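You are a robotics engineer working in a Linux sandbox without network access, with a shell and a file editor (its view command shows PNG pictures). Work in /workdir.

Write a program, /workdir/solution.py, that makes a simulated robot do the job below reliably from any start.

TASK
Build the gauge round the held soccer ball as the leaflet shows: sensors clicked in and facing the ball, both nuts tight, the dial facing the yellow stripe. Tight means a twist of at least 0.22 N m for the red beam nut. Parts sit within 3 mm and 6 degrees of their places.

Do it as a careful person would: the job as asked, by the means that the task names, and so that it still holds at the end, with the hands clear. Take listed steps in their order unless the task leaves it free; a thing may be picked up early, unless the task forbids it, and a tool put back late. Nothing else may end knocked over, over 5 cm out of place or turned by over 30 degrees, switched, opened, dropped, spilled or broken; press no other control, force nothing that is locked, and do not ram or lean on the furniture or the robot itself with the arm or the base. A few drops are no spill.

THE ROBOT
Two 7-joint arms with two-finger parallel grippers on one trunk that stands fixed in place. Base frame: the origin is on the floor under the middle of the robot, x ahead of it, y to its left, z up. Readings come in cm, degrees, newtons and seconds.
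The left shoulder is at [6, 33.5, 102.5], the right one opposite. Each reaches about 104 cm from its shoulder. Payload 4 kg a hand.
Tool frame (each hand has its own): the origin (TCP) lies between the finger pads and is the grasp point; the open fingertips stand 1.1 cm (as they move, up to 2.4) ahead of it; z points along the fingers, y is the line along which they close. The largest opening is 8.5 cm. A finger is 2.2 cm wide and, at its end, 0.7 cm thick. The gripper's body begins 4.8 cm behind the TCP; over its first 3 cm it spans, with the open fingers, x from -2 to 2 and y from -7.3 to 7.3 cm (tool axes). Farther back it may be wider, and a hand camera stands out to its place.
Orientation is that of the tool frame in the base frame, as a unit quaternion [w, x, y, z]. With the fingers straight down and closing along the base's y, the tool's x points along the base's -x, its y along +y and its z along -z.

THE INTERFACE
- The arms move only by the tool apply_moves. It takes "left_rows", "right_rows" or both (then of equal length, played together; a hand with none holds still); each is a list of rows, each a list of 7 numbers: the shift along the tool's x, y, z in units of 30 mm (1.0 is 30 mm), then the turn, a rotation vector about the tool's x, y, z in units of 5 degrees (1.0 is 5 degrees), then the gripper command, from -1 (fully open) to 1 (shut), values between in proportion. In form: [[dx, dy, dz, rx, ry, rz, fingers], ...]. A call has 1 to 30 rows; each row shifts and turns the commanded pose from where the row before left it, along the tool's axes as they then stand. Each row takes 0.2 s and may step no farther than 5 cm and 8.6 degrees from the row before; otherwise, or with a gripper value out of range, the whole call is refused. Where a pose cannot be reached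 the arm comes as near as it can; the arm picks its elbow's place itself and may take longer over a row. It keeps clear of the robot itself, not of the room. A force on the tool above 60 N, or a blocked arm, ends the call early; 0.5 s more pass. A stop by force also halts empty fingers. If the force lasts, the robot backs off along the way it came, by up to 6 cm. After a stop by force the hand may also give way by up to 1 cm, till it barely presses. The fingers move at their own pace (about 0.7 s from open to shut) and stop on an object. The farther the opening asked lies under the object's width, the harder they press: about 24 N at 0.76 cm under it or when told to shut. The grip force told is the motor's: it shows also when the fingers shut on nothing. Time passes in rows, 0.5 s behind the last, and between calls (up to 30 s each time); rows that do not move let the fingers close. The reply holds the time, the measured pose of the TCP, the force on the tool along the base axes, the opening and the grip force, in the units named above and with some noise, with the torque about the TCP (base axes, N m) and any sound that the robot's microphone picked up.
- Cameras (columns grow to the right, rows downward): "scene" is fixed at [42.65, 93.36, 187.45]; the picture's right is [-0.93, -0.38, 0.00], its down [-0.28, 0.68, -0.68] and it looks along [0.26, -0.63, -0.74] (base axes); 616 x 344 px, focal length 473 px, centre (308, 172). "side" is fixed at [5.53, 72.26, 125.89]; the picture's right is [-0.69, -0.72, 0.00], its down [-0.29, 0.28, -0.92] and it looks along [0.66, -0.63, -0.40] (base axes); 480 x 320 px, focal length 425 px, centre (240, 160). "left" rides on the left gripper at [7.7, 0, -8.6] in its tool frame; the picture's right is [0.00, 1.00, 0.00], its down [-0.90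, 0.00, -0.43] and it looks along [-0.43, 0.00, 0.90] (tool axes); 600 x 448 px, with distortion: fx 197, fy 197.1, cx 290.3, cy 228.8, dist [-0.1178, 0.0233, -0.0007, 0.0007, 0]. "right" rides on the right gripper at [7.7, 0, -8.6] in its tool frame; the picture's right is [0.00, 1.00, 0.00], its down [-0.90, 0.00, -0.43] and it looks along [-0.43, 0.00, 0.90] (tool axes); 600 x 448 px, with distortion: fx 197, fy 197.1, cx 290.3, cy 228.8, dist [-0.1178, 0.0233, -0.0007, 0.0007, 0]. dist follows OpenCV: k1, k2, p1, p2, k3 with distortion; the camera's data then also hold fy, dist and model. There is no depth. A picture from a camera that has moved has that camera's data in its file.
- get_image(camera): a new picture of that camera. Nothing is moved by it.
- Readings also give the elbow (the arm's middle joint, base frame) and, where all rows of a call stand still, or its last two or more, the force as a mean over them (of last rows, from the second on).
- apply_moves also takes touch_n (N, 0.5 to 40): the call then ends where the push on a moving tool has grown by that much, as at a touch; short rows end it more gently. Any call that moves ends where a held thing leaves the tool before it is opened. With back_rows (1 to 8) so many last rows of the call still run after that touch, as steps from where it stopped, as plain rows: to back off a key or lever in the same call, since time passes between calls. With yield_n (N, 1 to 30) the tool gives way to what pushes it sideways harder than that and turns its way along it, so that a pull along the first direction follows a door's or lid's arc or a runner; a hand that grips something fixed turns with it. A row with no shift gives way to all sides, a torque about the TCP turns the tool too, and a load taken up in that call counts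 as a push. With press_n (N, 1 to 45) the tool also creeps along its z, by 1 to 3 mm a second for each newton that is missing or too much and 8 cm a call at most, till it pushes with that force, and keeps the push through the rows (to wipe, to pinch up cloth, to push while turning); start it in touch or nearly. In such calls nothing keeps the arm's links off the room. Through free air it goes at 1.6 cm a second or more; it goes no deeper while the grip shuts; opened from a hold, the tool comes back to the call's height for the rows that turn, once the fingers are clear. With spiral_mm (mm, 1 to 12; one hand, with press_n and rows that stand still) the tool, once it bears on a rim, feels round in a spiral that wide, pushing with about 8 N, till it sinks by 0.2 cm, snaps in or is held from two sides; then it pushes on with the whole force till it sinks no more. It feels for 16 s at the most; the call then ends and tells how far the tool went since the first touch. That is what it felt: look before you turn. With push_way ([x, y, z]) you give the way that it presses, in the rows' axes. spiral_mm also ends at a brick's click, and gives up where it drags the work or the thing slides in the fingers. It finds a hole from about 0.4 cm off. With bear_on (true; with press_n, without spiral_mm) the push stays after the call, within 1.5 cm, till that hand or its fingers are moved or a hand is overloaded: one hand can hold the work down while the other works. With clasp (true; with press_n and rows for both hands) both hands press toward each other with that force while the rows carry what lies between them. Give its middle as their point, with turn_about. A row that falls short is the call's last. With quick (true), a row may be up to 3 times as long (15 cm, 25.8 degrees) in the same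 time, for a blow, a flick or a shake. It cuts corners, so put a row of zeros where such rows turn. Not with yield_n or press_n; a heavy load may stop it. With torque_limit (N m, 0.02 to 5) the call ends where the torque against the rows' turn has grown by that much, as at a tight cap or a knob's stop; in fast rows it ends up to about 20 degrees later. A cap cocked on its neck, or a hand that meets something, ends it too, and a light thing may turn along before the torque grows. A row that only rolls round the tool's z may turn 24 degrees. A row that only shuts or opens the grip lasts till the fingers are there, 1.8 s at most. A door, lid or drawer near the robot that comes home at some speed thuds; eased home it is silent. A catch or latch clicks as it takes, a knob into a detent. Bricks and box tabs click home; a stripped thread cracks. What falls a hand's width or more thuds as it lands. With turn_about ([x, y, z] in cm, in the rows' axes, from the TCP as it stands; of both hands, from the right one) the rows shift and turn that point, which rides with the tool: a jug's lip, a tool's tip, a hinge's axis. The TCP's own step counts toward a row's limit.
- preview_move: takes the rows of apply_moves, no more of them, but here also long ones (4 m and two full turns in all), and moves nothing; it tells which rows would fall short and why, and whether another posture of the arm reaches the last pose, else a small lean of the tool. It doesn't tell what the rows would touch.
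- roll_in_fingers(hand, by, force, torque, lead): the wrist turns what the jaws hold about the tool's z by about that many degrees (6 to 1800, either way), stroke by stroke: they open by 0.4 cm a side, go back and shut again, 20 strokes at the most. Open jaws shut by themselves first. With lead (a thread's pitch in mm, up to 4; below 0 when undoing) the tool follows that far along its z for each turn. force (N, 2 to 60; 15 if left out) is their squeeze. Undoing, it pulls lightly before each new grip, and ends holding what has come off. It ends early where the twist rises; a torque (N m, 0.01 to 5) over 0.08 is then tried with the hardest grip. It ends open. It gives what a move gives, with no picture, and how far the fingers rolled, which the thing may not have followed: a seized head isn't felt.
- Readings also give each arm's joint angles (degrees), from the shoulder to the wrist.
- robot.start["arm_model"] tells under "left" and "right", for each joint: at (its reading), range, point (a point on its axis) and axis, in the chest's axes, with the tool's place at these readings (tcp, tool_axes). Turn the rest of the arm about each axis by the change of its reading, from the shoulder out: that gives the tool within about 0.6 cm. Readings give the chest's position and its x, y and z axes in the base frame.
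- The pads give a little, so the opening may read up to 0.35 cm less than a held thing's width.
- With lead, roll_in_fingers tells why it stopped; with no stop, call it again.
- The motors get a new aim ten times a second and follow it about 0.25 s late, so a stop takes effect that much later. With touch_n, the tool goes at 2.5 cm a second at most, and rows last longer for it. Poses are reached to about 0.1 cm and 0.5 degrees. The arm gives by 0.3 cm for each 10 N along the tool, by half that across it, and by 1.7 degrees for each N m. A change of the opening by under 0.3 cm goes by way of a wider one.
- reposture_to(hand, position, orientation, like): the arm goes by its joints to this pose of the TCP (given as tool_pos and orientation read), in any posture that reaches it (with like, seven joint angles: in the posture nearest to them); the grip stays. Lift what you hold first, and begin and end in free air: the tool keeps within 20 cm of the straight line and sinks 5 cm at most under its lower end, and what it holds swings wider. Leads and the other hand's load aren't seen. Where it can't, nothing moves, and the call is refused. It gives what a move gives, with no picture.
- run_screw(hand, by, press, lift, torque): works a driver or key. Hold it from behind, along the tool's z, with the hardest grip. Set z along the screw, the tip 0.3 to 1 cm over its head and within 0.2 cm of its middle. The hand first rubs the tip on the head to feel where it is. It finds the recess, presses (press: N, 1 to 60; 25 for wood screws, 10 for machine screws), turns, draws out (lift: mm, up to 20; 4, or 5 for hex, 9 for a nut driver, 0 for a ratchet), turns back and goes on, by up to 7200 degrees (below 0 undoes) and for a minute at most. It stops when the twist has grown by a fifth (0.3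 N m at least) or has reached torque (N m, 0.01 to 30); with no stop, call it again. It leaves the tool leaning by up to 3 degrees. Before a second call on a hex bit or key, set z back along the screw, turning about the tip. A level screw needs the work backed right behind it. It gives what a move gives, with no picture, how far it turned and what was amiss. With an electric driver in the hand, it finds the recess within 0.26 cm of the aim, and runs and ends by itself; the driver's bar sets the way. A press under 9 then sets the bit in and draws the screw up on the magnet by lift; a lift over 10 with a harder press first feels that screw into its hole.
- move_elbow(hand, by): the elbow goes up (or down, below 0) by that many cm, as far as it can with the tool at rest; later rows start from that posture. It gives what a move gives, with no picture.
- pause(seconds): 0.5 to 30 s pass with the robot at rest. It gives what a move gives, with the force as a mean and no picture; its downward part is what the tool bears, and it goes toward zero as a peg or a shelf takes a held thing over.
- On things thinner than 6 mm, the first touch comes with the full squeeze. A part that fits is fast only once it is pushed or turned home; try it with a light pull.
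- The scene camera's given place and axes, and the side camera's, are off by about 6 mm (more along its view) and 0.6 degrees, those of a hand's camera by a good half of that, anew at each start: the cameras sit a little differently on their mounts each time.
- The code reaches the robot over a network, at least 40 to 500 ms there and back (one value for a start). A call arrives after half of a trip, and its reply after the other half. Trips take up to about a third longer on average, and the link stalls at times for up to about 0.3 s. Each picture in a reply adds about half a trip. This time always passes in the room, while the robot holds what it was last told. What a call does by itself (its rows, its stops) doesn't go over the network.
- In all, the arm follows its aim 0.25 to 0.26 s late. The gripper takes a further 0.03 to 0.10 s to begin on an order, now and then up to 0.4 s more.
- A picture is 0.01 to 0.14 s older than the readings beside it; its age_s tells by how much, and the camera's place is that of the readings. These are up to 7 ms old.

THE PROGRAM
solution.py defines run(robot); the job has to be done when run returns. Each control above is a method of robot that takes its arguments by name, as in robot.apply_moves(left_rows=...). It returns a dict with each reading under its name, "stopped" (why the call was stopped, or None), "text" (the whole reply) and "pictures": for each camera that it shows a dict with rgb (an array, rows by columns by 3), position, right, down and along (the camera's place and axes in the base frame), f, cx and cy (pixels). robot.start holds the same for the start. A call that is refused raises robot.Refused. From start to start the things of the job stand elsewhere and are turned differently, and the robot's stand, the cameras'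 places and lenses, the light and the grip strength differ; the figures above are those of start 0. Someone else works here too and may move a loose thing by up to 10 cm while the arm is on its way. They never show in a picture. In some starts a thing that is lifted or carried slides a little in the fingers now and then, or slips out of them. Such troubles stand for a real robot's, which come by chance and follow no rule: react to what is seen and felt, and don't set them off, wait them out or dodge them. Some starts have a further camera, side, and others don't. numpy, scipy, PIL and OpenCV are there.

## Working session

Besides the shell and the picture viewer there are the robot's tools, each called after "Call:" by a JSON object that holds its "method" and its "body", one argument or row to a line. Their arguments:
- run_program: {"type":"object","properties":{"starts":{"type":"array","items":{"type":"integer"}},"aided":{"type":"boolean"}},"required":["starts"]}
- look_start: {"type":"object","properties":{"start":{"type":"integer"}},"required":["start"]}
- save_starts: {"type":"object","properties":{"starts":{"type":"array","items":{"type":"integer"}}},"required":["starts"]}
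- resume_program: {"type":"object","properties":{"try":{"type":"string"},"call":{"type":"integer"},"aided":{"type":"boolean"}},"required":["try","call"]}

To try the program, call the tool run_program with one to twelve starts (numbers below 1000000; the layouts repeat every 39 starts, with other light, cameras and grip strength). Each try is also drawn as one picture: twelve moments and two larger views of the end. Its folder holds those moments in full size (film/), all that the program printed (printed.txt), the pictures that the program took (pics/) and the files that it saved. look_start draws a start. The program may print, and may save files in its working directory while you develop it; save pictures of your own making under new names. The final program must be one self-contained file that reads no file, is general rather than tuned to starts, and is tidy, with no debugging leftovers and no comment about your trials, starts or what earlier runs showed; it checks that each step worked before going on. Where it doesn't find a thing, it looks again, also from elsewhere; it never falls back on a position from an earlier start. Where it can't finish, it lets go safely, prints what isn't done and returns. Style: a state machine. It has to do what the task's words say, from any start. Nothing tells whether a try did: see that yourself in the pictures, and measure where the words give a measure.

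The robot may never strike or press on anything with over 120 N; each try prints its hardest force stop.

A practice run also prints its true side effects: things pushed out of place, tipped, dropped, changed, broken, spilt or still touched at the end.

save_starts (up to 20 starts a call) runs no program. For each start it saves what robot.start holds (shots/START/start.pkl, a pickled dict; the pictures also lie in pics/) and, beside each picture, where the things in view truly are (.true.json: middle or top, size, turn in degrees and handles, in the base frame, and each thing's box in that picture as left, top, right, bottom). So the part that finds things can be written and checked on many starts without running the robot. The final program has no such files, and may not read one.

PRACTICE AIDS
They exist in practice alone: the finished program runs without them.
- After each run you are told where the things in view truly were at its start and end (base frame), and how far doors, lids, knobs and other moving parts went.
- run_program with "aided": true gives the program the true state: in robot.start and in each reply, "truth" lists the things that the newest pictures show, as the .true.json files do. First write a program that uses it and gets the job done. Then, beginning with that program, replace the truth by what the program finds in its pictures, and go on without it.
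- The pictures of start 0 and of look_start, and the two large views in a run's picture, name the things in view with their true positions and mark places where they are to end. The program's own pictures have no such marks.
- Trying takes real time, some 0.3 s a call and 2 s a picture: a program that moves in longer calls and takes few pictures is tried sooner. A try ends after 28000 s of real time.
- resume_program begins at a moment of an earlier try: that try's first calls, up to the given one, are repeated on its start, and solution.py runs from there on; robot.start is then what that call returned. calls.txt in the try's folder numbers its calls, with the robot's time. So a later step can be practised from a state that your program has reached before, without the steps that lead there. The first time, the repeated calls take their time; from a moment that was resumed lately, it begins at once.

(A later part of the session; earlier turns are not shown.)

```bash
cd /workdir; cat src/d_motion.py src/e_grips.py
```

```text
# --------------------------------------------------------------------------- keeping clear

BENCH_TOP = 74.0
BENCH_FRONT, BENCH_BACK, BENCH_RIGHT, BENCH_LEFT = 51.0, 96.0, -70.0, 50.0
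FURNITURE = [
    box(BENCH_FRONT, 130, BENCH_RIGHT, 150, 0, BENCH_TOP),
    box(-50, 130, BENCH_RIGHT - 30, BENCH_RIGHT, 0, 250),                   # the wall
    box(BENCH_FRONT, 130, BENCH_LEFT + 3, 150, 0, BENCH_TOP + 6),           # the next table and its things
    (shift(105.5, 25, 86) @ turn(y=30), np.array([1.5, 22, 16]), False),    # the leaflet
    box(-20, 16, -45, 45, 0, 92),                                           # the robot's trunk
]
ROOMY = 3.0     # gaps are told up to this size


class Room:
    """Everything that a moving arm has to keep clear of: boxes, cylinders and balls."""

    def __init__(self, boxes, balls):
        self.solids = [Solids([solid]) for solid in boxes]
        self.bounds = np.array([(pose[:3, 3], np.abs(pose[:3, :3]) @ half) for pose, half, _ in boxes])
        self.balls = np.reshape(balls, (-1, 4))

    def gaps(self, middles, radii):
        """For each set of balls, given as (sets, balls, 3), the smallest gap to anything."""
        points = middles.reshape(-1, 3)
        sizes = np.broadcast_to(radii, middles.shape[:2]).ravel()
        gaps = np.full(len(points), ROOMY)
        if not len(points):
            return gaps
        columns, span = np.ascontiguousarray(points.T), sizes + ROOMY
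        low, high = (columns - span).min(1), (columns + span).max(1)

        def near(middle, half):
            if (middle + half < low).any() or (middle - half > high).any():
                return ()
            close = np.flatnonzero(np.abs(columns[1] - middle[1]) < half[1] + span)
            for axis in (2, 0):
                close = close[np.abs(columns[axis, close] - middle[axis]) < half[axis] + span[close]]
            return close

        for solid, (middle, half) in zip(self.solids, self.bounds):
            close = near(middle, half)
            if len(close):
                gaps[close] = np.minimum(gaps[close], solid.distances(points[close])[0] - sizes[close])
        for ball in self.balls:
            close = near(ball[:3], np.full(3, ball[3]))
            if len(close):
                distances = np.linalg.norm(points[close] - ball[:3], axis=1)
                gaps[close] = np.minimum(gaps[close], distances - ball[3] - sizes[close])
        return gaps.reshape(middles.shape[:2]).min(1)

    def tool_gaps(self, tools, balls):
        return self.gaps(carry(tools, balls[:, :3]), balls[:, 3])


# --------------------------------------------------------------------------- an arm's joints

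LINK_RADIUS = 7.0
SWIVELS = np.radians([0, -15, 15, -30, 30, -45, 45, -62, 62, -80, 80])


def cross_matrix(axis):
    return np.cross(np.eye(3), axis)


def zyz_angles(rotations, sign):
    return np.stack([np.arctan2(sign * rotations[..., 1, 2], sign * rotations[..., 0, 2]),
                     sign * np.arccos(np.clip(rotations[..., 2, 2], -1, 1)),
                     np.arctan2(sign * rotations[..., 2, 1], -sign * rotations[..., 2, 0])], -1)


class Chain:
    """One arm's kinematics. Postures are rows of seven joint angles."""

    def __init__(self, start, hand):
        model = start["arm_model"][hand]
        chest, tool = shift(*start["chest position"]), shift(*model["tcp"])
        chest[:3, :3], tool[:3, :3] = np.transpose(start["chest axes"]), np.transpose(model["tool_axes"])
        self.given, self.limits = np.array(model["at"]), np.array(model["range"])
        self.points = carry(chest, np.array(model["point"]))
        self.axes = unit(np.array(model["axis"]) @ chest[:3, :3].T)
        self.crosses = [cross_matrix(axis) for axis in self.axes]
        self.tool = chest @ tool
        tool, points, axes = (value[0] for value in self.forward(np.zeros((1, 7))))
        self.shoulder = np.r_[points[0, :2], points[1, 2]]
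        self.upper, self.fore, self.hand = np.diff([points[1, 2], points[3, 2], points[5, 2], tool[2, 3]])
        self.signs, self.upright_tool = np.sign(axes[:, 1] + axes[:, 2]), np.round(tool[:3, :3])

    def forward(self, postures):
        """The tool's pose, and a point on each joint's axis and its direction."""
        angles = np.radians(postures - self.given)[..., None, None]
        pose = np.tile(np.eye(4), (len(postures), 1, 1))
        step, points, axes = pose.copy(), [], []
        for i, (point, axis, cross) in enumerate(zip(self.points, self.axes, self.crosses)):
            points.append(pose[:, :3, :3] @ point + pose[:, :3, 3])
            axes.append(pose[:, :3, :3] @ axis)
            step[:, :3, :3] = np.eye(3) + np.sin(angles[:, i]) * cross + (1 - np.cos(angles[:, i])) * (cross @ cross)
            step[:, :3, 3] = point - step[:, :3, :3] @ point
            pose = pose @ step
        return pose @ self.tool, np.stack(points, 1), np.stack(axes, 1)

    def links(self, points):
        """Middles of balls along the upper arm and the forearm."""
        shoulder, elbow, wrist = points[:, 1:2], points[:, 3:4], points[:, 5:6]
        return np.concatenate([shoulder + (elbow - shoulder) * np.linspace(0.5, 1, 4)[:, None],
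                               elbow + (wrist - elbow) * np.linspace(0.2, 1, 5)[:, None]], 1)

    def strain(self, postures):
        """How awkward postures are: near a joint's stop, or with the elbow or the wrist straight."""
        play = np.minimum(postures - self.limits[:, 0], self.limits[:, 1] - postures)
        strain = (ramp(play, 25, 0) ** 2).sum(-1) + ramp(postures[..., 3], 40, 10) ** 2
        strain += 0.3 * ramp(np.abs(postures[..., 5]), 25, 0)
        return np.where((play.min(-1) > 3) & (postures[..., 3] > 12), strain, np.inf)

    def rough_postures(self, tools):
        """For each tool pose, postures with the elbow swung to several sides, and their strain."""
        line = tools[:, :3, 3] - self.hand * tools[:, :3, 2] - self.shoulder
        length = np.linalg.norm(line, axis=1)[:, None, None]
        way = unit(line)[:, None]
        bend = np.arccos(np.clip((length ** 2 - self.upper ** 2 - self.fore ** 2) / (2 * self.upper * self.fore), -1, 1))
        lift = np.arctan2(self.fore * np.sin(bend), self.upper + self.fore * np.cos(bend))
        up = unit(UP - way[..., 2:] * way)
        out = np.cos(SWIVELS)[:, None] * up + np.sin(SWIVELS)[:, None] * np.cross(up, way)
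        hinge = np.cross(out, way)

        def link_axes(angle):
            along = np.cos(angle) * way + np.sin(angle) * out
            return np.stack([np.cross(hinge, along), hinge, along], -1)

        upper = link_axes(lift)
        wrist = np.swapaxes(link_axes(lift - bend), -1, -2) @ (tools[:, None, :3, :3] @ self.upright_tool.T)
        arm = np.concatenate([zyz_angles(upper, 1), np.broadcast_to(bend, hinge[..., :1].shape)], -1)
        postures = np.concatenate([np.concatenate([arm, zyz_angles(wrist, sign)], -1) for sign in (1, -1)], 1)
        postures = np.degrees(postures * self.signs)
        elbows = self.shoulder + self.upper * upper[..., 2]
        swung = 0.5 * SWIVELS ** 2 + 2 * ramp(elbows[..., 1], BENCH_RIGHT + 20, BENCH_RIGHT + 8)
        return postures, self.strain(postures) + np.tile(swung, 2)

    def follow(self, postures, tool, rounds=3):
        """The postures after the least change that brings the tool to a pose, and whether it does."""
        for count in range(rounds + 1):
            now, points, axes = self.forward(postures)
            twist = np.cross(now[:, :3, :3], tool[..., :3, :3], axis=-2).sum(-1) / 2
            miss = np.c_[tool[..., :3, 3] - now[:, :3, 3], 30 * twist]
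            if count == rounds:
                return postures, np.abs(miss).max(1) < 0.15
            slopes = np.concatenate([np.cross(axes, now[:, None, :3, 3] - points), 30 * axes], 2)
            pull = np.linalg.solve(np.swapaxes(slopes, 1, 2) @ slopes + 0.5 * np.eye(6), miss[..., None])
            postures = postures + np.clip(np.degrees(slopes @ pull)[..., 0], -20, 20)

    def trace(self, postures, tools, room):
        """Follows a row of tool poses: the postures at each, and the worst strain on the way."""
        trail, worst = [], np.zeros(len(postures))
        for tool in tools:
            postures, reached = self.follow(postures, tool, 3 if trail else 5)
            gaps = room.gaps(self.links(self.forward(postures)[1]), LINK_RADIUS)
            strain = self.strain(postures) + 0.5 * ramp(gaps, ROOMY, 0)
            worst = np.maximum(worst, np.where(reached & (gaps > 0), strain, np.inf))
            trail.append(postures)
        return np.array(trail), worst


def along(tools, spacing=3.0):
    """The poses of a path with corners at the given poses, filled in at even steps."""
    filled = [tools[0]]
    for a, b in zip(tools, tools[1:]):
        distance, angle = apart(a, b)
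        count = max(1, math.ceil(max(distance, angle / 4) / spacing))
        filled += [between(a, b, (i + 1) / count) for i in range(count)]
    return np.array(filled)


class Route:
    """A way from one posture to another in legs that are straight in the joints."""

    def __init__(self, chain, room, balls, start, goal, load=None):
        self.chain, self.room, self.balls, self.load = chain, room, balls, load
        self.nodes = [np.asarray(start, float), np.asarray(goal, float)]
        self.ends = chain.forward(np.array(self.nodes))[0]
        self.end_gaps = self.gaps(np.array(self.nodes))[0]
        self.costs = {}

    def gaps(self, postures):
        tools, points, _ = self.chain.forward(postures)
        links = self.room.gaps(self.chain.links(points), LINK_RADIUS - 2)
        return np.minimum(self.room.tool_gaps(tools, self.balls), links), tools

    def leg_cost(self, a, b):
        """The leg's length, more where a load is high or off the bench; infinite if not clear."""
        swing = np.abs(b - a).max()
        rough = self.chain.forward(np.linspace(a, b, 5))[0]
        length = np.linalg.norm(np.diff(rough[:, :3, 3], axis=0), axis=1).sum() + swing / 5
        gaps, tools = self.gaps(np.linspace(a, b, 3 + int(length / 1.8)))
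        places = tools[:, :3, 3]
        wanted = np.full(len(places), 2.0)
        for end, gap in zip(self.ends, self.end_gaps):
            wanted = np.minimum(wanted, gap - 0.25 + 0.15 * np.linalg.norm(places - end[:3, 3], axis=1))
        if (gaps < wanted).any():
            return np.inf
        risk = 0
        if self.load is not None:
            load = carry(tools, self.load[None])[:, 0]
            risk = (4 * ramp(load[:, 0], BENCH_FRONT + 6, BENCH_FRONT - 2) + ramp(load[:, 2], 90, 130)).mean()
        return 25 + swing * (1 + risk)

    def add_detours(self, steps):
        start, goal = self.nodes[:2]
        seeds = np.array([start, goal, (start + goal) / 2, (3 * start + goal) / 4, (start + 3 * goal) / 4])
        tools = self.chain.forward(seeds)[0]
        for step in steps:
            postures, _ = self.chain.follow(seeds, shift(*step) @ tools, 6)
            self.nodes += list(postures[np.isfinite(self.chain.strain(postures)) & (self.gaps(postures)[0] > 2)])

    def cheapest(self):
        """A best-first search that checks a leg only when it comes up."""
        nodes = np.array(self.nodes)
        swings = 25 + np.abs(nodes[:, None] - nodes).max(2)
        to_go = np.where(np.arange(len(nodes)) == 1, 0, swings[1])
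        queue, done = [(0, 0, [0], True)], set()
        while queue:
            _, cost, path, checked = heapq.heappop(queue)
            here = path[-1]
            if here in done:
                continue
            if not checked:
                leg = path[-2], here
                if leg not in self.costs:
                    self.costs[leg] = self.leg_cost(nodes[leg[0]], nodes[here])
                if self.costs[leg] < np.inf:
                    heapq.heappush(queue, (cost + self.costs[leg] + to_go[here], cost + self.costs[leg], path, True))
                continue
            if here == 1:
                return nodes[path]
            done.add(here)
            for other in set(range(len(nodes))) - done:
                heapq.heappush(queue, (cost + swings[here, other] + to_go[other], cost, path + [other], False))
        return None

    def split(self, a, b):
        """Cuts a leg until the tool keeps near the straight line between its ends."""
        places = self.chain.forward(np.linspace(a, b, 13))[0][:, :3, 3]
        off = np.linalg.norm(places - np.linspace(places[0], places[-1], 13), axis=1).max()
        if off < 14 and places[:, 2].min() > min(places[0, 2], places[-1, 2]) - 3:
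            return [b]
        return self.split(a, (a + b) / 2) + self.split((a + b) / 2, b)

    def legs(self):
        """The postures to go through, or None."""
        near = [(0, 0, 0), (0, 0, 6), (-7, 0, 3), (0, 0, 14), (-14, 0, 6), (6, 0, 3)]
        far = [(-8, 0, 22), (-22, 0, 0), (-22, 0, 16), (-8, 10, 6), (-8, -10, 6), (-14, 0, -4), (0, 0, 28)]
        for steps in (near, far):
            self.add_detours(steps)
            path = self.cheapest()
            if path is not None:
                return [posture for a, b in zip(path, path[1:]) for posture in self.split(a, b)]
        return None


# --------------------------------------------------------------------------- ways to hold a part

def patch(x0, x1, z0, z1):
    """Sample points on the face that a pad may press on."""
    xs, zs = (np.linspace(a + 0.1, b - 0.1, max(4, round((b - a) / 0.2))) for a, b in ((x0, x1), (z0, z1)))
    return np.array(list(itertools.product(xs, zs)))


def bargains(costs, drawbacks):
    """Those choices that are clearly cheaper than all with a smaller drawback."""
    chosen, least = set(), np.inf
    for i in np.lexsort((costs, np.round(drawbacks / 0.08))):
        if costs[i] < least - 0.07:
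            chosen.add(i)
            least = costs[i]
    return chosen


def grips_across(frame, width, face, step=10):
    """Tool poses that close along the frame's y on a face in its x-z plane, each with a cost.

    A grip is the cheaper the wider its contact and the nearer that lies to the face's middle.
    Dearer ones are kept where they reach less far in or less far down.
    """
    middle, size = face.mean(0), np.ptp(face, axis=0) / 2 + 0.1
    depths, offsets = np.array(list(itertools.product(np.geomspace(0.7, 3.7, 16), np.arange(-1.6, 1.7, 0.2)))).T
    grips = []
    for angle in range(0, 360, step):
        axes = turn(y=angle)
        side, ahead = ((face - middle) @ axes[::2, :3:2][:2]).T
        tips = ahead.min() + depths
        touched = (np.abs(side - offsets[:, None]) < 1.0) & (ahead < tips[:, None] - 0.15)
        share = touched / np.maximum(touched.sum(1, keepdims=True), 1)
        centre = share @ face
        spread = np.sqrt(np.maximum(share @ (face ** 2).sum(1) - (centre ** 2).sum(1), 1e-3))
        costs = 0.8 / spread + np.abs(centre - middle) / size @ [1.2, 0.2] + 0.1 * np.abs(offsets)
        costs[costs > 3.2] = np.inf
        drop = -tips * axes[2, 2] - offsets * axes[2, 0]
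        for i in bargains(costs, depths) | bargains(costs, drop):
            tool = frame @ shift(middle[0], 0, middle[1]) @ axes @ shift(offsets[i], 0, tips[i] - fingertip(width))
            grips += [(tool @ flip, width, costs[i]) for flip in spins(180)]
    return grips


class Kind:
    """What there is to know about one sort of part.

    alike are the poses that map it onto itself, rests those in which it can lie on a bench at
    height 0, and entry is how far it slides down into its seat.
    """

    def __init__(self, name, shape, colour, faces, alike, rests, entry):
        self.name, self.shape, self.colour, self.entry = name, shape, colour, entry
        self.coarse = np.random.default_rng(0).permutation(len(shape.points))[:160]
        self.alike = np.array(alike)
        self.balls = shape.balls()
        self.middle = np.average(self.balls[:, :3], 0, self.balls[:, 3] ** 3)
        self.faces = faces
        self.rests = [self.laid(rest) for rest in rests]

    def laid(self, pose):
        """The pose moved so that the part's middle is over the origin and it touches height 0."""
        lowest = min((pose @ frame)[2, 3] - sum(self.extents(pose @ frame, half, is_round))
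                     for frame, half, is_round in self.shape.boxes)
        return shift(*-carry(pose, self.middle)[:2], -lowest) @ pose

    @staticmethod
    def extents(pose, half, is_round):
        drop = np.abs(pose[2, :3]) * half
        return (math.hypot(*drop[:2]), drop[2]) if is_round else drop

    def grips(self):
        """Tool poses in the part's axes, their widths and their costs."""
        grips = [grip for face in self.faces for grip in grips_across(*face)]
        tools, widths, costs = (np.array(column) for column in zip(*grips))
        itself, clear = Room(self.shape.boxes, []), np.zeros(len(grips), bool)
        for width in set(widths):
            clear[widths == width] = itself.tool_gaps(tools[widths == width], gripper_balls(width + 1)) > 0.25
        return tools[clear], widths[clear], costs[clear]


AS_BUILT, ON_SIDE, ON_BACK, ON_FRONT, ON_HEAD = np.eye(4), turn(x=90), turn(y=-90), turn(y=90), turn(x=180)
ACROSS_X, ACROSS_Y = turn(z=90), np.eye(4)

POST = Kind("post", post_shape(), "grey", [(ACROSS_Y, 3.0, patch(-1.5, 1.5, z - 2, z + 2)) for z in (12, 14)],
            spins(90), [ON_SIDE], SOCKET_HEIGHT)
SPACER = Kind("spacer", spacer_shape(), "blue", [(ACROSS_Y, 4.0, patch(-2, 2, 0, 6))],
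              spins(90), [AS_BUILT, ON_SIDE], POST_LENGTH + STUD_LENGTH - SOCKET_HEIGHT)
CARRIER = Kind("carrier", carrier_shape(), "orange", [(ACROSS_Y, 4.4, patch(-2.2, 2.2, 0, 2.6))],
               [AS_BUILT], [AS_BUILT, ON_HEAD, ON_SIDE, ON_SIDE @ turn(x=180), ON_BACK],
               POST_LENGTH + STUD_LENGTH - SOCKET_HEIGHT - SPACER_HEIGHT)
SENSOR = Kind("sensor", sensor_shape(), "black",
              [(ACROSS_X, 2.4, patch(-0.9, 0.9, 0, 3.2), 5), (ACROSS_Y, 1.8, patch(-1.2, 1.2, 0, 3.2))],
              [AS_BUILT], [ON_SIDE, ON_SIDE @ turn(z=180), ON_BACK, ON_FRONT, ON_HEAD], PEG_LENGTH)
BEAM = Kind("beam", beam_shape(), "grey", [(ACROSS_Y, 3.0, patch(-2, 2, 0, 1.6))],
            spins(180), [AS_BUILT], STUD_LENGTH)
NUT = Kind("nut", nut_shape(), "red", [(ACROSS_Y, 3.4, patch(-0.5, 0.5, 0, 1.8))],
           spins(15), [AS_BUILT, ON_SIDE], STUD_LENGTH - BEAM_THICKNESS)
BUSH = Kind("bush", bush_shape(), "yellow", [(ACROSS_Y, 2.6, patch(-0.5, 0.5, -0.2, 1.0))],
            spins(15), [AS_BUILT, ON_HEAD, turn(x=70)], BUSH_SHANK)
DIAL = Kind("dial", dial_shape(), "black and white",
            [(ACROSS_Y, 5.6, patch(-1, 1, DIAL_MIDDLE - 0.6, DIAL_MIDDLE + 0.6)),
             (ACROSS_X, 2.0, patch(-1.8, 1.8, DIAL_MIDDLE - 1.8, DIAL_MIDDLE + 1.8))],
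            [AS_BUILT], [ON_BACK, ON_FRONT], DIAL_STEM)


# --------------------------------------------------------------------------- planning a move

STAND_OFF = 8.0         # how far the open hand stands back from a part
HOVER = 1.5             # how high a part is held over where it enters its seat
LEAST_GAP = 0.1
SLACKS = (0.9, 0.5, 0.2)


class Site:
    """Poses at which a part may be taken or left, and how far it must rise from them to be free.

    stroke is how far the hand must be able to turn it clockwise there.
    """

    def __init__(self, poses, rise, room, stroke=0):
        self.poses, self.rise, self.room, self.stroke = np.reshape(poses, (-1, 4, 4)), rise, room, stroke


class Stance:
    """How one arm holds a part at a site, and how its hand comes and goes.

    The open hand moves between tool and back, the loaded one between tool and top.
    """

    def __init__(self, site, part, grip, opening, way, cost):
        self.site, self.part, self.grip, self.opening, self.cost = site, part, grip, opening, cost
        self.tool = part @ grip
        self.back = shift(*way * STAND_OFF) @ self.tool
        self.top = raised(self.tool, site.rise)
        self.posture = None

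    def settle(self, chain, loaded):
        """Chooses the posture to arrive in, loaded or not; tells whether there is one."""
        turned = [self.part @ turn(z=-angle) @ self.grip for angle in range(15, self.site.stroke + 1, 15)]
        path = along([self.top, self.tool, *turned, *turned[::-1], self.tool, self.back] if loaded
                     else [self.back, self.tool, self.top])
        postures, strains = (value[0] for value in chain.rough_postures(path[:1]))
        fair = np.isfinite(strains)
        if fair.any():
            trail, worst = chain.trace(postures[fair], path, self.site.room)
            total = worst + strains[fair] + np.abs(trail[-1] - trail[0]).max(1) / 100
            if np.isfinite(total.min()):
                self.posture, self.last_posture = trail[0, total.argmin()], trail[-1, total.argmin()]
                self.strain = total.min()
        return self.posture is not None


def tight(gaps):
    return np.where(gaps > LEAST_GAP, 1.2 * ramp(gaps, 0.8, 0) ** 2 + 0.2 * ramp(gaps, ROOMY, 0), np.inf)


class Options:
    """The cost of each wanted grip of a part, for each of its like poses, at one site with one arm."""

    def __init__(self, kind, site, chain, wanted=None):
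        self.kind, self.site = kind, site
        self.grips, widths, _ = kind.grips
        self.parts = (site.poses[:, None] @ kind.alike).reshape(-1, 4, 4)
        self.costs = np.full((len(self.grips), len(self.parts)), np.inf)
        self.openings, self.ways = np.zeros(self.costs.shape), np.zeros(self.costs.shape + (3,))
        wanted = np.ones(len(widths), bool) if wanted is None else wanted
        for width in set(widths[wanted]):
            rows, columns = np.nonzero(np.outer(wanted & (widths == width), np.ones(len(self.parts), bool)))
            self.rate(rows, columns, width, chain)
        self.costs = np.max([np.roll(self.costs, steps, 1) for steps in range(site.stroke // 15 + 1)], 0)

    def rate(self, rows, columns, width, chain):
        room, rise = self.site.room, self.site.rise
        tools, costs = self.parts[columns] @ self.grips[rows], np.zeros(len(rows))

        def keep(more):
            nonlocal rows, columns, tools, costs
            fair = np.isfinite(more)
            rows, columns, tools, costs = rows[fair], columns[fair], tools[fair], (costs + more)[fair]
            return fair

        wrists = tools[:, :3, 3] - chain.hand * tools[:, :3, 2]
        reach = np.linalg.norm(wrists - chain.shoulder, axis=1)
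        keep(np.where((reach < chain.upper + chain.fore) & (wrists[:, 2] > BENCH_TOP), 0, np.inf))
        for height in (rise, 0):
            keep(chain.rough_postures(raised(tools, height))[1].min(1, initial=np.inf) / 2)
        shut, gaps = gripper_balls(width), np.full(len(tools), ROOMY)
        for height in np.linspace(0, rise, 2 + int(rise / 2.5)):
            gaps = np.minimum(gaps, room.tool_gaps(raised(tools, height), shut))
            gaps = gaps[keep(np.where(gaps > LEAST_GAP, 0, np.inf))]
        best, openings, ways = np.full(len(tools), np.inf), np.zeros(len(tools)), np.zeros((len(tools), 3))
        for slack, upward in itertools.product(SLACKS, (0, 1, 8)):
            penalty = 0.25 / slack + 0.03 * min(upward, 3)
            opening, way = min(width + 2 * slack, WIDEST), unit(upward * UP - tools[:, :3, 2])
            trying = np.flatnonzero(best > tight(gaps) + penalty)
            least = gaps[trying]
            for distance in (0, 1.2, 2.5, 4, 6, STAND_OFF):
                moved = tools[trying]
                moved[:, :3, 3] += distance * way[trying]
                least = np.minimum(least, room.tool_gaps(moved, gripper_balls(opening)))
                better = tight(least) + penalty < best[trying]
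                trying, least = trying[better], least[better]
            best[trying], openings[trying], ways[trying] = tight(least) + penalty, opening, way[trying]
        self.costs[rows, columns], self.openings[rows, columns], self.ways[rows, columns] = costs + best, openings, ways

    @property
    def least(self):
        return self.costs.min(1)

    def cheapest_grips(self, count):
        """The cheapest grips, at most two for each way of pointing the tool."""
        totals, wanted = self.kind.grips[2] + self.least, np.zeros(len(self.grips), bool)
        for row in np.argsort(totals)[:np.isfinite(totals).sum()]:
            same = np.abs(self.grips[wanted, :3, :3] - self.grips[row, :3, :3]).max((1, 2)) < 0.01
            wanted[row] = same.sum() < 2 and wanted.sum() < count
        return wanted

    def by_pose(self):
        """For each of the site's poses, the cost of each grip there."""
        return self.costs.reshape(len(self.grips), len(self.site.poses), -1).min(2).T

    def stances(self, row, most=3):
        for column in np.argsort(self.costs[row])[:most]:
            if np.isfinite(self.costs[row, column]):
                yield Stance(self.site, self.parts[column], self.grips[row], self.openings[row, column],
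                             self.ways[row, column], self.costs[row, column])


class Move:
    """One arm takes a part with one grip from one stance to another."""

    def __init__(self, hand, width, take, leave, cost):
        self.hand, self.width, self.take, self.leave, self.cost = hand, width, take, leave, cost


def best_move(hand, chain, source, target, tries=12):
    """The cheapest move between the Options at two sites, or None."""
    _, widths, grip_costs = source.kind.grips
    totals = grip_costs + source.least + target.least
    best = None
    for row in np.argsort(totals)[:tries]:
        if not np.isfinite(totals[row]) or (best and totals[row] > best.cost - 0.6):
            break
        takes = [stance for stance in source.stances(row) if stance.settle(chain, False)]
        leaves = [stance for stance in target.stances(row) if takes and stance.settle(chain, True)]
        for take, leave in itertools.product(takes, leaves):
            swing = np.abs(take.last_posture - leave.posture).max()
            cost = grip_costs[row] + take.cost + leave.cost + (take.strain + leave.strain) / 4 + swing / 250
            if best is None or cost < best.cost:
                best = Move(hand, widths[row], take, leave, cost)
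    return best
```

```bash
cd /workdir; cat src/g_arm.py src/h_job.py
```

```text
# --------------------------------------------------------------------------- driving an arm

class Setback(Exception):
    """A step did not go as planned; the job takes stock and tries again."""


class Arm:
    """One arm with its gripper and camera. aimed is the pose that the arm was last sent to."""

    def __init__(self, robot, hand, readings):
        self.robot, self.hand, self.readings = robot, hand, readings
        self.chain = Chain(robot.start, hand)
        self.lens = Lens(robot.start["pictures"][hand], self.tool)
        self.aimed, self.fingers, self.reply = self.tool, -1.0, ""
        self.load = self.held = None    # the Part in the fingers, and its pose in tool axes

    def reading(self, name):
        return np.array(self.readings[f"{self.hand}_{name}"], float)

    @property
    def tool(self):
        w, x, y, z = self.reading("orientation")
        pose = shift(*self.reading("tool_pos"))
        pose[:3, :3] = Rotation.from_quat([x, y, z, w]).as_matrix()
        return pose

    @property
    def posture(self):
        return self.reading("joint angles")

    @property
    def opening(self):
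        return min(float(self.reading("gripper_width")), WIDEST)

    def balls(self):
        """The hand and its load as balls in tool axes."""
        balls = gripper_balls(round(self.opening, 1))
        if self.load is None:
            return balls
        load = self.load.kind.balls
        return np.r_[balls, np.c_[carry(self.held, load[:, :3]), load[:, 3]]]

    def bulk(self):
        """The whole arm as a few large balls in the base frame."""
        links = self.chain.links(self.chain.forward(self.posture[None])[1])[0]
        hand = np.array([[0, 0, -2, 8.5], [3, 0, -12, 9.5], [0, 0, -22, 6]])
        return np.r_[np.c_[links, np.full(len(links), LINK_RADIUS)], np.c_[carry(self.tool, hand[:, :3]), hand[:, 3]]]

    def call(self, control, **arguments):
        """Runs one control; tells why it stopped, or None."""
        reply = getattr(self.robot, control)(**arguments)
        self.readings.update(reply)
        self.reply = reply["text"]
        LOG.call(self, control, arguments, reply)  # dev
        return reply["stopped"]

    def look(self):
        picture = self.robot.get_image(camera=self.hand)["pictures"][self.hand]
        LOG.picture(self, picture)  # dev
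        return View(picture, self.lens, self.opening)

    def play(self, tools, **guards):
        """Sends the tool through poses, one row for each."""
        for first in range(0, len(tools), 30):
            path = [self.aimed, *tools[first:first + 30]]
            steps = [inverse(a) @ b for a, b in zip(path, path[1:])]
            rows = [[*(step[:3, 3] / 3).tolist(), *(rotation_vector(step) / 5).tolist(), self.fingers] for step in steps]
            stopped = self.call("apply_moves", **{f"{self.hand}_rows": rows}, **guards)
            if stopped or guards.keys() & {"press_n", "yield_n"}:
                self.aimed = self.tool
                return stopped
            self.aimed = path[-1]
        return None

    def glide(self, *tools, step=2.0, **guards):
        """Moves the tool in straight lines through poses."""
        return self.play(along([self.aimed, *tools], step)[1:], **guards)

    def glide_freely(self, *tools, step=2.0):
        """The same through free air, where nothing should stop it."""
        stopped = self.glide(*tools, step=step)
        if stopped:
            raise Setback(stopped)
        distance, angle = apart(self.aimed, self.tool)
        self.aimed = between(self.aimed, self.tool, 0.3 if distance < 0.3 and angle < 1 else 1)

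    def open_to(self, opening):
        self.fingers = float(np.clip(1 - 2 * opening / WIDEST, -1, 1))
        return self.play([self.aimed])

    def down(self):
        """Straight down, in tool axes."""
        return (-self.aimed[2, :3]).tolist()

    def travel(self, goal, room):
        """Goes to a posture by a route that keeps clear of the room."""
        load = None if self.load is None else carry(self.held, self.load.kind.middle)
        legs = Route(self.chain, room, self.balls(), self.posture, goal, load).legs()
        if legs is None:
            raise Setback(f"no clear way for the {self.hand} arm")
        for posture, tool in zip(legs, self.chain.forward(np.array(legs))[0]):
            x, y, z, w = Rotation.from_matrix(tool[:3, :3]).as_quat().tolist()
            stopped = self.call("reposture_to", hand=self.hand, position=tool[:3, 3].tolist(),
                                orientation=[w, x, y, z], like=posture.tolist())
            self.aimed = self.tool
            if stopped or np.abs(self.posture - posture).max() > 12:
                raise Setback(stopped or f"the {self.hand} arm took another posture")

    def go(self, tool, room):
        """Goes to a tool pose in the easiest posture."""
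        postures, strains = (value[0] for value in self.chain.rough_postures(tool[None]))
        trail, worst = self.chain.trace(postures, [tool], room)
        costs = strains + worst + np.abs(trail[0] - self.posture).max(1) / 150
        if not np.isfinite(costs.min()) or room.tool_gaps(tool[None], self.balls())[0] < 0.5:
            raise Setback(f"the {self.hand} arm cannot go to its next place")
        if apart(self.tool, tool) > (0.5, 0) or apart(self.tool, tool)[1] > 2:
            self.travel(trail[0, costs.argmin()], room)


# --------------------------------------------------------------------------- the job

HANDS = ("left", "right")
OVERVIEWS = {"left": shift(55, 25, 105) @ aim(0, 20), "right": shift(55, -45, 105) @ aim(0, 20)}
PARKING = {"left": shift(42, 38, 108) @ aim(0, 25), "right": shift(42, -45, 108) @ aim(0, 25)}
LIFT = 5.0              # how high a part is lifted straight off the bench
NUT_TORQUE = 0.38       # N m
MOST_SETBACKS = 6       # for one step


class Part:
    """One of the gauge's parts; its pose is None while it is not known."""

    def __init__(self, kind):
        self.kind, self.pose, self.built = kind, None, False


class Step:
    """One part to be built in; seat is its place in the base's axes."""

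    def __init__(self, name, kind, seat):
        self.name, self.kind, self.seat = name, kind, seat
        self.part, self.setbacks = None, 0


def leaflet():
    """The steps in the leaflet's order."""
    def pair(kind, height, reach=POST_REACH):
        return [Step(f"{side} {kind.name}", kind, shift(0, sign * reach, height) @ turn(z=-90 * sign))
                for side, sign in (("right", -1), ("left", 1))]

    carriers, beam_top = SOCKET_HEIGHT + SPACER_HEIGHT, POST_LENGTH + BEAM_THICKNESS
    return [*pair(POST, 0), *pair(SPACER, SOCKET_HEIGHT), *pair(CARRIER, carriers),
            *pair(SENSOR, carriers + CARRIER_HEIGHT, POST_REACH - SENSOR_REACH),
            Step("beam", BEAM, shift(z=POST_LENGTH) @ turn(z=90)), *pair(NUT, beam_top),
            Step("bush", BUSH, shift(z=beam_top)), Step("dial", DIAL, shift(z=beam_top + FLANGE_HEIGHT))]


class Job:
    """A state machine: each state is a method that returns the next state, or None at the end."""

    def __init__(self, robot):
        self.robot, readings = robot, dict(robot.start)
        self.arms = {hand: Arm(robot, hand, readings) for hand in HANDS}
        self.steps = leaflet()
        self.parts = [Part(step.kind) for step in self.steps]
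        self.base = self.block = None
        self.step = self.part = self.arm = self.move = None
        self.final = False      # whether the move under way ends in the part's seat

    def run(self):
        state = self.survey
        state = DEV.begin(self, state)  # dev
        while state:
            try:
                DEV.enter(self, state)  # dev
                state = state()
            except (Setback, self.robot.Refused) as trouble:
                print(f"{self.step.name if self.step else 'survey'}: {trouble}")
                LOG("SETBACK", trouble)  # dev
                state = self.recover

    # ----------------------------------------------------------------------- what is where

    @property
    def ball(self):
        return carry(self.base, np.array([0, 0, BALL_HEIGHT]))

    @property
    def seat(self):
        return self.base @ self.step.seat

    def things(self, without=None):
        """The boxes of all that is known on the bench."""
        boxes = [] if self.base is None else placed(self.base, BASE.boxes)
        boxes += [] if self.block is None else placed(self.block, BLOCK.boxes)
        for part in self.parts:
            if part.pose is not None and part is not without:
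                boxes += placed(part.pose, part.kind.shape.boxes)
        return boxes

    def room(self, arm=None, without=None):
        """What there is to keep clear of; with an arm named, the other arm too."""
        boxes, balls = FURNITURE + self.things(without), []
        if self.base is None:
            boxes = boxes + [box(BENCH_FRONT + 8, BENCH_BACK, -30, 10, BENCH_TOP, BENCH_TOP + 28)]
        else:
            balls.append([*self.ball, BALL_RADIUS])
        for other in self.arms.values():
            if arm not in (None, other):
                balls += list(other.bulk())
        return Room(boxes, balls)

    def search(self, views, part):
        return Search(views, part.kind, self.things(part), self.ball)

    def look_from(self, hand, tool):
        arm = self.arms[hand]
        arm.go(tool, self.room(arm))
        return arm.look()

    def park(self, arm):
        arm.go(PARKING[arm.hand], self.room(arm))

    # ----------------------------------------------------------------------- states

    def survey(self):
        """Finds the base, and with it how the two hand cameras really sit."""
        views = {hand: [View(self.robot.start["pictures"][hand], arm.lens, WIDEST)] for hand, arm in self.arms.items()}
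        for hand, arm in self.arms.items():
            views[hand].append(self.look_from(hand, OVERVIEWS[hand]))
            arm.lens.wood = wood_tint(views[hand][1:])
        views["right"].append(self.look_from("right", shift(48, -14, 98) @ aim(10, 30)))
        self.base = find_stripe(views["left"] + views["right"])
        if self.base is None:
            raise Setback("the yellow stripe is not to be seen")
        level = shift(*self.base[:3, 3])
        for hand, sign in (("right", -1), ("left", 1)):
            for x, y, z, yaw, pitch in ((-18, 12, 13, -15, 40), (-2, 28, 17, -80, 35)):
                views[hand].append(self.look_from(hand, level @ shift(x, sign * y, z) @ aim(sign * yaw, pitch)))
        self.calibrate(views)
        self.views = views["left"] + views["right"]
        return self.take_stock

    def calibrate(self, views):
        place, sightings = Freedom(np.zeros(6), np.zeros(3)).mover(self.base), []
        for first, hand in zip((6, 12), HANDS):
            def mount(values, first=first, given=self.arms[hand].lens.given):
                return given @ nudge(values[first:first + 6])
            sightings += [Sighting(view, BASE, place, ball=self.ball, mount=mount) for view in views[hand]]
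        fit = Fit(sightings, [1, 1, 0.05, 0.02, 0.02, 2] + [0.3, 0.3, 0.3, 0.4, 0.4, 0.4] * 2,
                  reaches=(7, 6, 5, 4, 3, 2, 2, 1.5))
        LOG("calib", fit.values, fit.doubt, fit.support, six(place(fit.values)))  # dev
        if fit.support < 0.5:
            raise Setback("the base does not fit its pictures")
        self.base = place(fit.values)
        for sighting in sightings:
            sighting.view.lens.mount = sighting.mount(fit.values)

    def take_stock(self):
        DEV.fill(self)  # dev
        return self.next_step

    def next_step(self):
        self.step = next((step for step in self.steps if step.part is None), None)
        return self.plan if self.step else self.finish

    def target(self):
        kind, room = self.step.kind, self.room(without=self.part)
        return Site(self.seat, kind.entry + HOVER, room, 105 if kind is NUT else 0)

    def plan(self):
        """Chooses the part, the arm and the grip; a part is set down between where none will do."""
        kind, choices = self.step.kind, []
        loose = [part for part in self.parts if part.kind is kind and not part.built]
        for self.part, (hand, arm) in itertools.product(loose, self.arms.items()):
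            target = Options(kind, self.target(), arm.chain)
            source = Options(kind, Site(self.part.pose, LIFT, target.site.room), arm.chain, np.isfinite(target.least))
            move = best_move(hand, arm.chain, source, target)
            if move:
                choices.append((move.cost + apart(self.part.pose, self.seat)[0] / 25, self.part, move))
        self.final = bool(choices)
        if not choices:
            for self.part in loose:
                choices += [(cost, self.part, move) for cost, move in self.detours()]
        if not choices:
            raise Setback("no way to take it to its place")
        _, self.part, self.move = min(choices, key=lambda choice: choice[0])
        self.arm = self.arms[self.move.hand]
        LOG("plan", self.final, self.move.hand, self.move.cost, desc(self.move.take.tool), self.move.take.opening, "->", desc(self.move.leave.tool), self.move.leave.opening)  # dev
        return self.approach

    def free_places(self):
        """Poses in which the part in question could be set down."""
        kind, room = self.part.kind, self.room(without=self.part)
        yaws = spins(30)[:max(1, 12 // len(kind.alike))]
        poses = np.array([shift(x, y, BENCH_TOP) @ yaw @ kind.rests[0] for yaw in yaws
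                          for x, y in itertools.product((57, 62, 68), range(-54, 40, 7))])
        poses = poses[on_bench(carry(poses, kind.balls[:, :3]), 1.5).all(1)]
        things = Room(self.things(self.part), room.balls)
        return poses[things.tool_gaps(poses, kind.balls) > 1.5]

    def detours(self):
        """Moves to a place from which another grip or the other arm can take the part to its seat."""
        kind, target = self.part.kind, self.target()
        source, stop = Site(self.part.pose, LIFT, target.room), Site(self.free_places(), LIFT, target.room)
        legs = {}
        for (hand, arm), site in itertools.product(self.arms.items(), (source, target)):
            there = Options(kind, site, arm.chain)
            wanted = there.cheapest_grips(14)
            legs[hand, site] = there, (Options(kind, stop, arm.chain, wanted).by_pose() + there.least + kind.grips[2]).min(1)
        places = stop.poses[:, :3, 3]
        way = np.linalg.norm(places - self.part.pose[:3, 3], axis=1) + np.linalg.norm(places - self.seat[:3, 3], axis=1)
        totals = [(legs[first, source][1][i] + legs[second, target][1][i] + way[i] / 40, first, second, i)
                  for first, second in itertools.product(HANDS, HANDS) for i in range(len(places))]
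        for cost, first, second, i in sorted(totals)[:8]:
            moves = []
            for hand, site in ((first, source), (second, target)):
                chain, there = self.arms[hand].chain, legs[hand, site][0]
                here = Options(kind, Site(stop.poses[i], LIFT, stop.room), chain, there.cheapest_grips(14))
                moves.append(best_move(hand, chain, *((there, here) if site is source else (here, there))))
            if all(moves):
                return [(cost, moves[0])]
        return []

    def approach(self):
        """Brings the open hand before the part and looks at it closely."""
        arm, part, take = self.arm, self.part, self.move.take
        for other in self.arms.values():
            if other is not arm:
                self.park(other)
        arm.open_to(take.opening)
        arm.travel(take.posture, self.room(arm))
        match = self.search([arm.look()], part).near(take.part, lying(part.kind))
        DEV.match("approach", match, take.part)  # dev
        if not match.sure:
            raise Setback("it is not where it was")
        part.pose = match.pose
        return self.pick

    def pick(self):
        arm, part, take = self.arm, self.part, self.move.take
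        tool = part.pose @ take.grip
        arm.glide_freely(tool @ inverse(take.tool) @ take.back)
        if arm.glide(tool, touch_n=6):
            raise Setback("the fingers met something on their way to it")
        match = self.search([arm.look()], part).near(part.pose, lying(part.kind))
        DEV.match("between", match, part.pose)  # dev
        before = arm.tool
        arm.open_to(0)
        if abs(arm.opening - self.move.width + 0.1) > 0.35:
            raise Setback("the fingers did not close on it")
        arm.load, arm.held, part.pose = part, inverse(before) @ part.pose, None
        arm.held[1, 3] -= carry(arm.held, part.kind.middle)[1] - carry(inverse(take.grip), part.kind.middle)[1]
        arm.glide_freely(raised(arm.aimed, LIFT), step=1.0)
        return self.bring

    def check_hold(self):
        """Looks how the part sits in the fingers."""
        arm = self.arm
        if abs(arm.opening - self.move.width + 0.1) > 0.35:
            raise Setback("it has left the fingers")
        view = arm.look()
        freedom = Freedom([0.3, 0.03, 0.3, 0.3, 4, 0.3], inverse(arm.held)[:3, 3], view.tool)
        match = self.search([view], self.part).near(view.tool @ arm.held, freedom)
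        DEV.match("hold", match, view.tool @ arm.held, view.tool)  # dev
        if match.sure:
            arm.held = inverse(view.tool) @ match.pose

    def bring(self):
        self.arm.travel(self.move.leave.posture, self.room(self.arm))
        self.check_hold()
        return self.put

    def put(self):
        arm, leave = self.arm, self.move.leave

        def tool_at(height):
            return raised(leave.part, height) @ inverse(arm.held)

        def height():
            return (arm.tool @ arm.held)[2, 3] - leave.part[2, 3]

        arm.glide_freely(tool_at(leave.site.rise))
        for _ in range(3):
            arm.glide(tool_at(-0.4), step=1.0, touch_n=6)
            LOG("height", height())  # dev
            if height() < 0.25:
                return self.release
            arm.play([arm.aimed] * 3, press_n=12, spiral_mm=4, push_way=arm.down())
            LOG("height", height())  # dev
        raise Setback("it does not go into its place")

    def release(self):
        arm, part, leave = self.arm, self.part, self.move.leave
        tool = arm.tool
        arm.open_to(leave.opening)
        part.pose, arm.load = leave.part, None
        arm.glide_freely(shift(*(leave.back - leave.tool)[:3, 3]) @ tool)
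        return self.inspect

    def inspect(self):
        part = self.part
        freedom = Freedom([0.2, 0.2, 0.2, 1, 1, 2], part.kind.middle)
        match = self.search([self.arm.look()], part).near(part.pose, freedom)
        DEV.match("inspect", match, part.pose)  # dev
        if self.final:
            part.built, self.step.part = True, part
        else:
            part.pose = match.pose
        return self.next_step

    def recover(self):
        return None

    def finish(self):
        return None


def run(robot):
    Job(robot).run()
```

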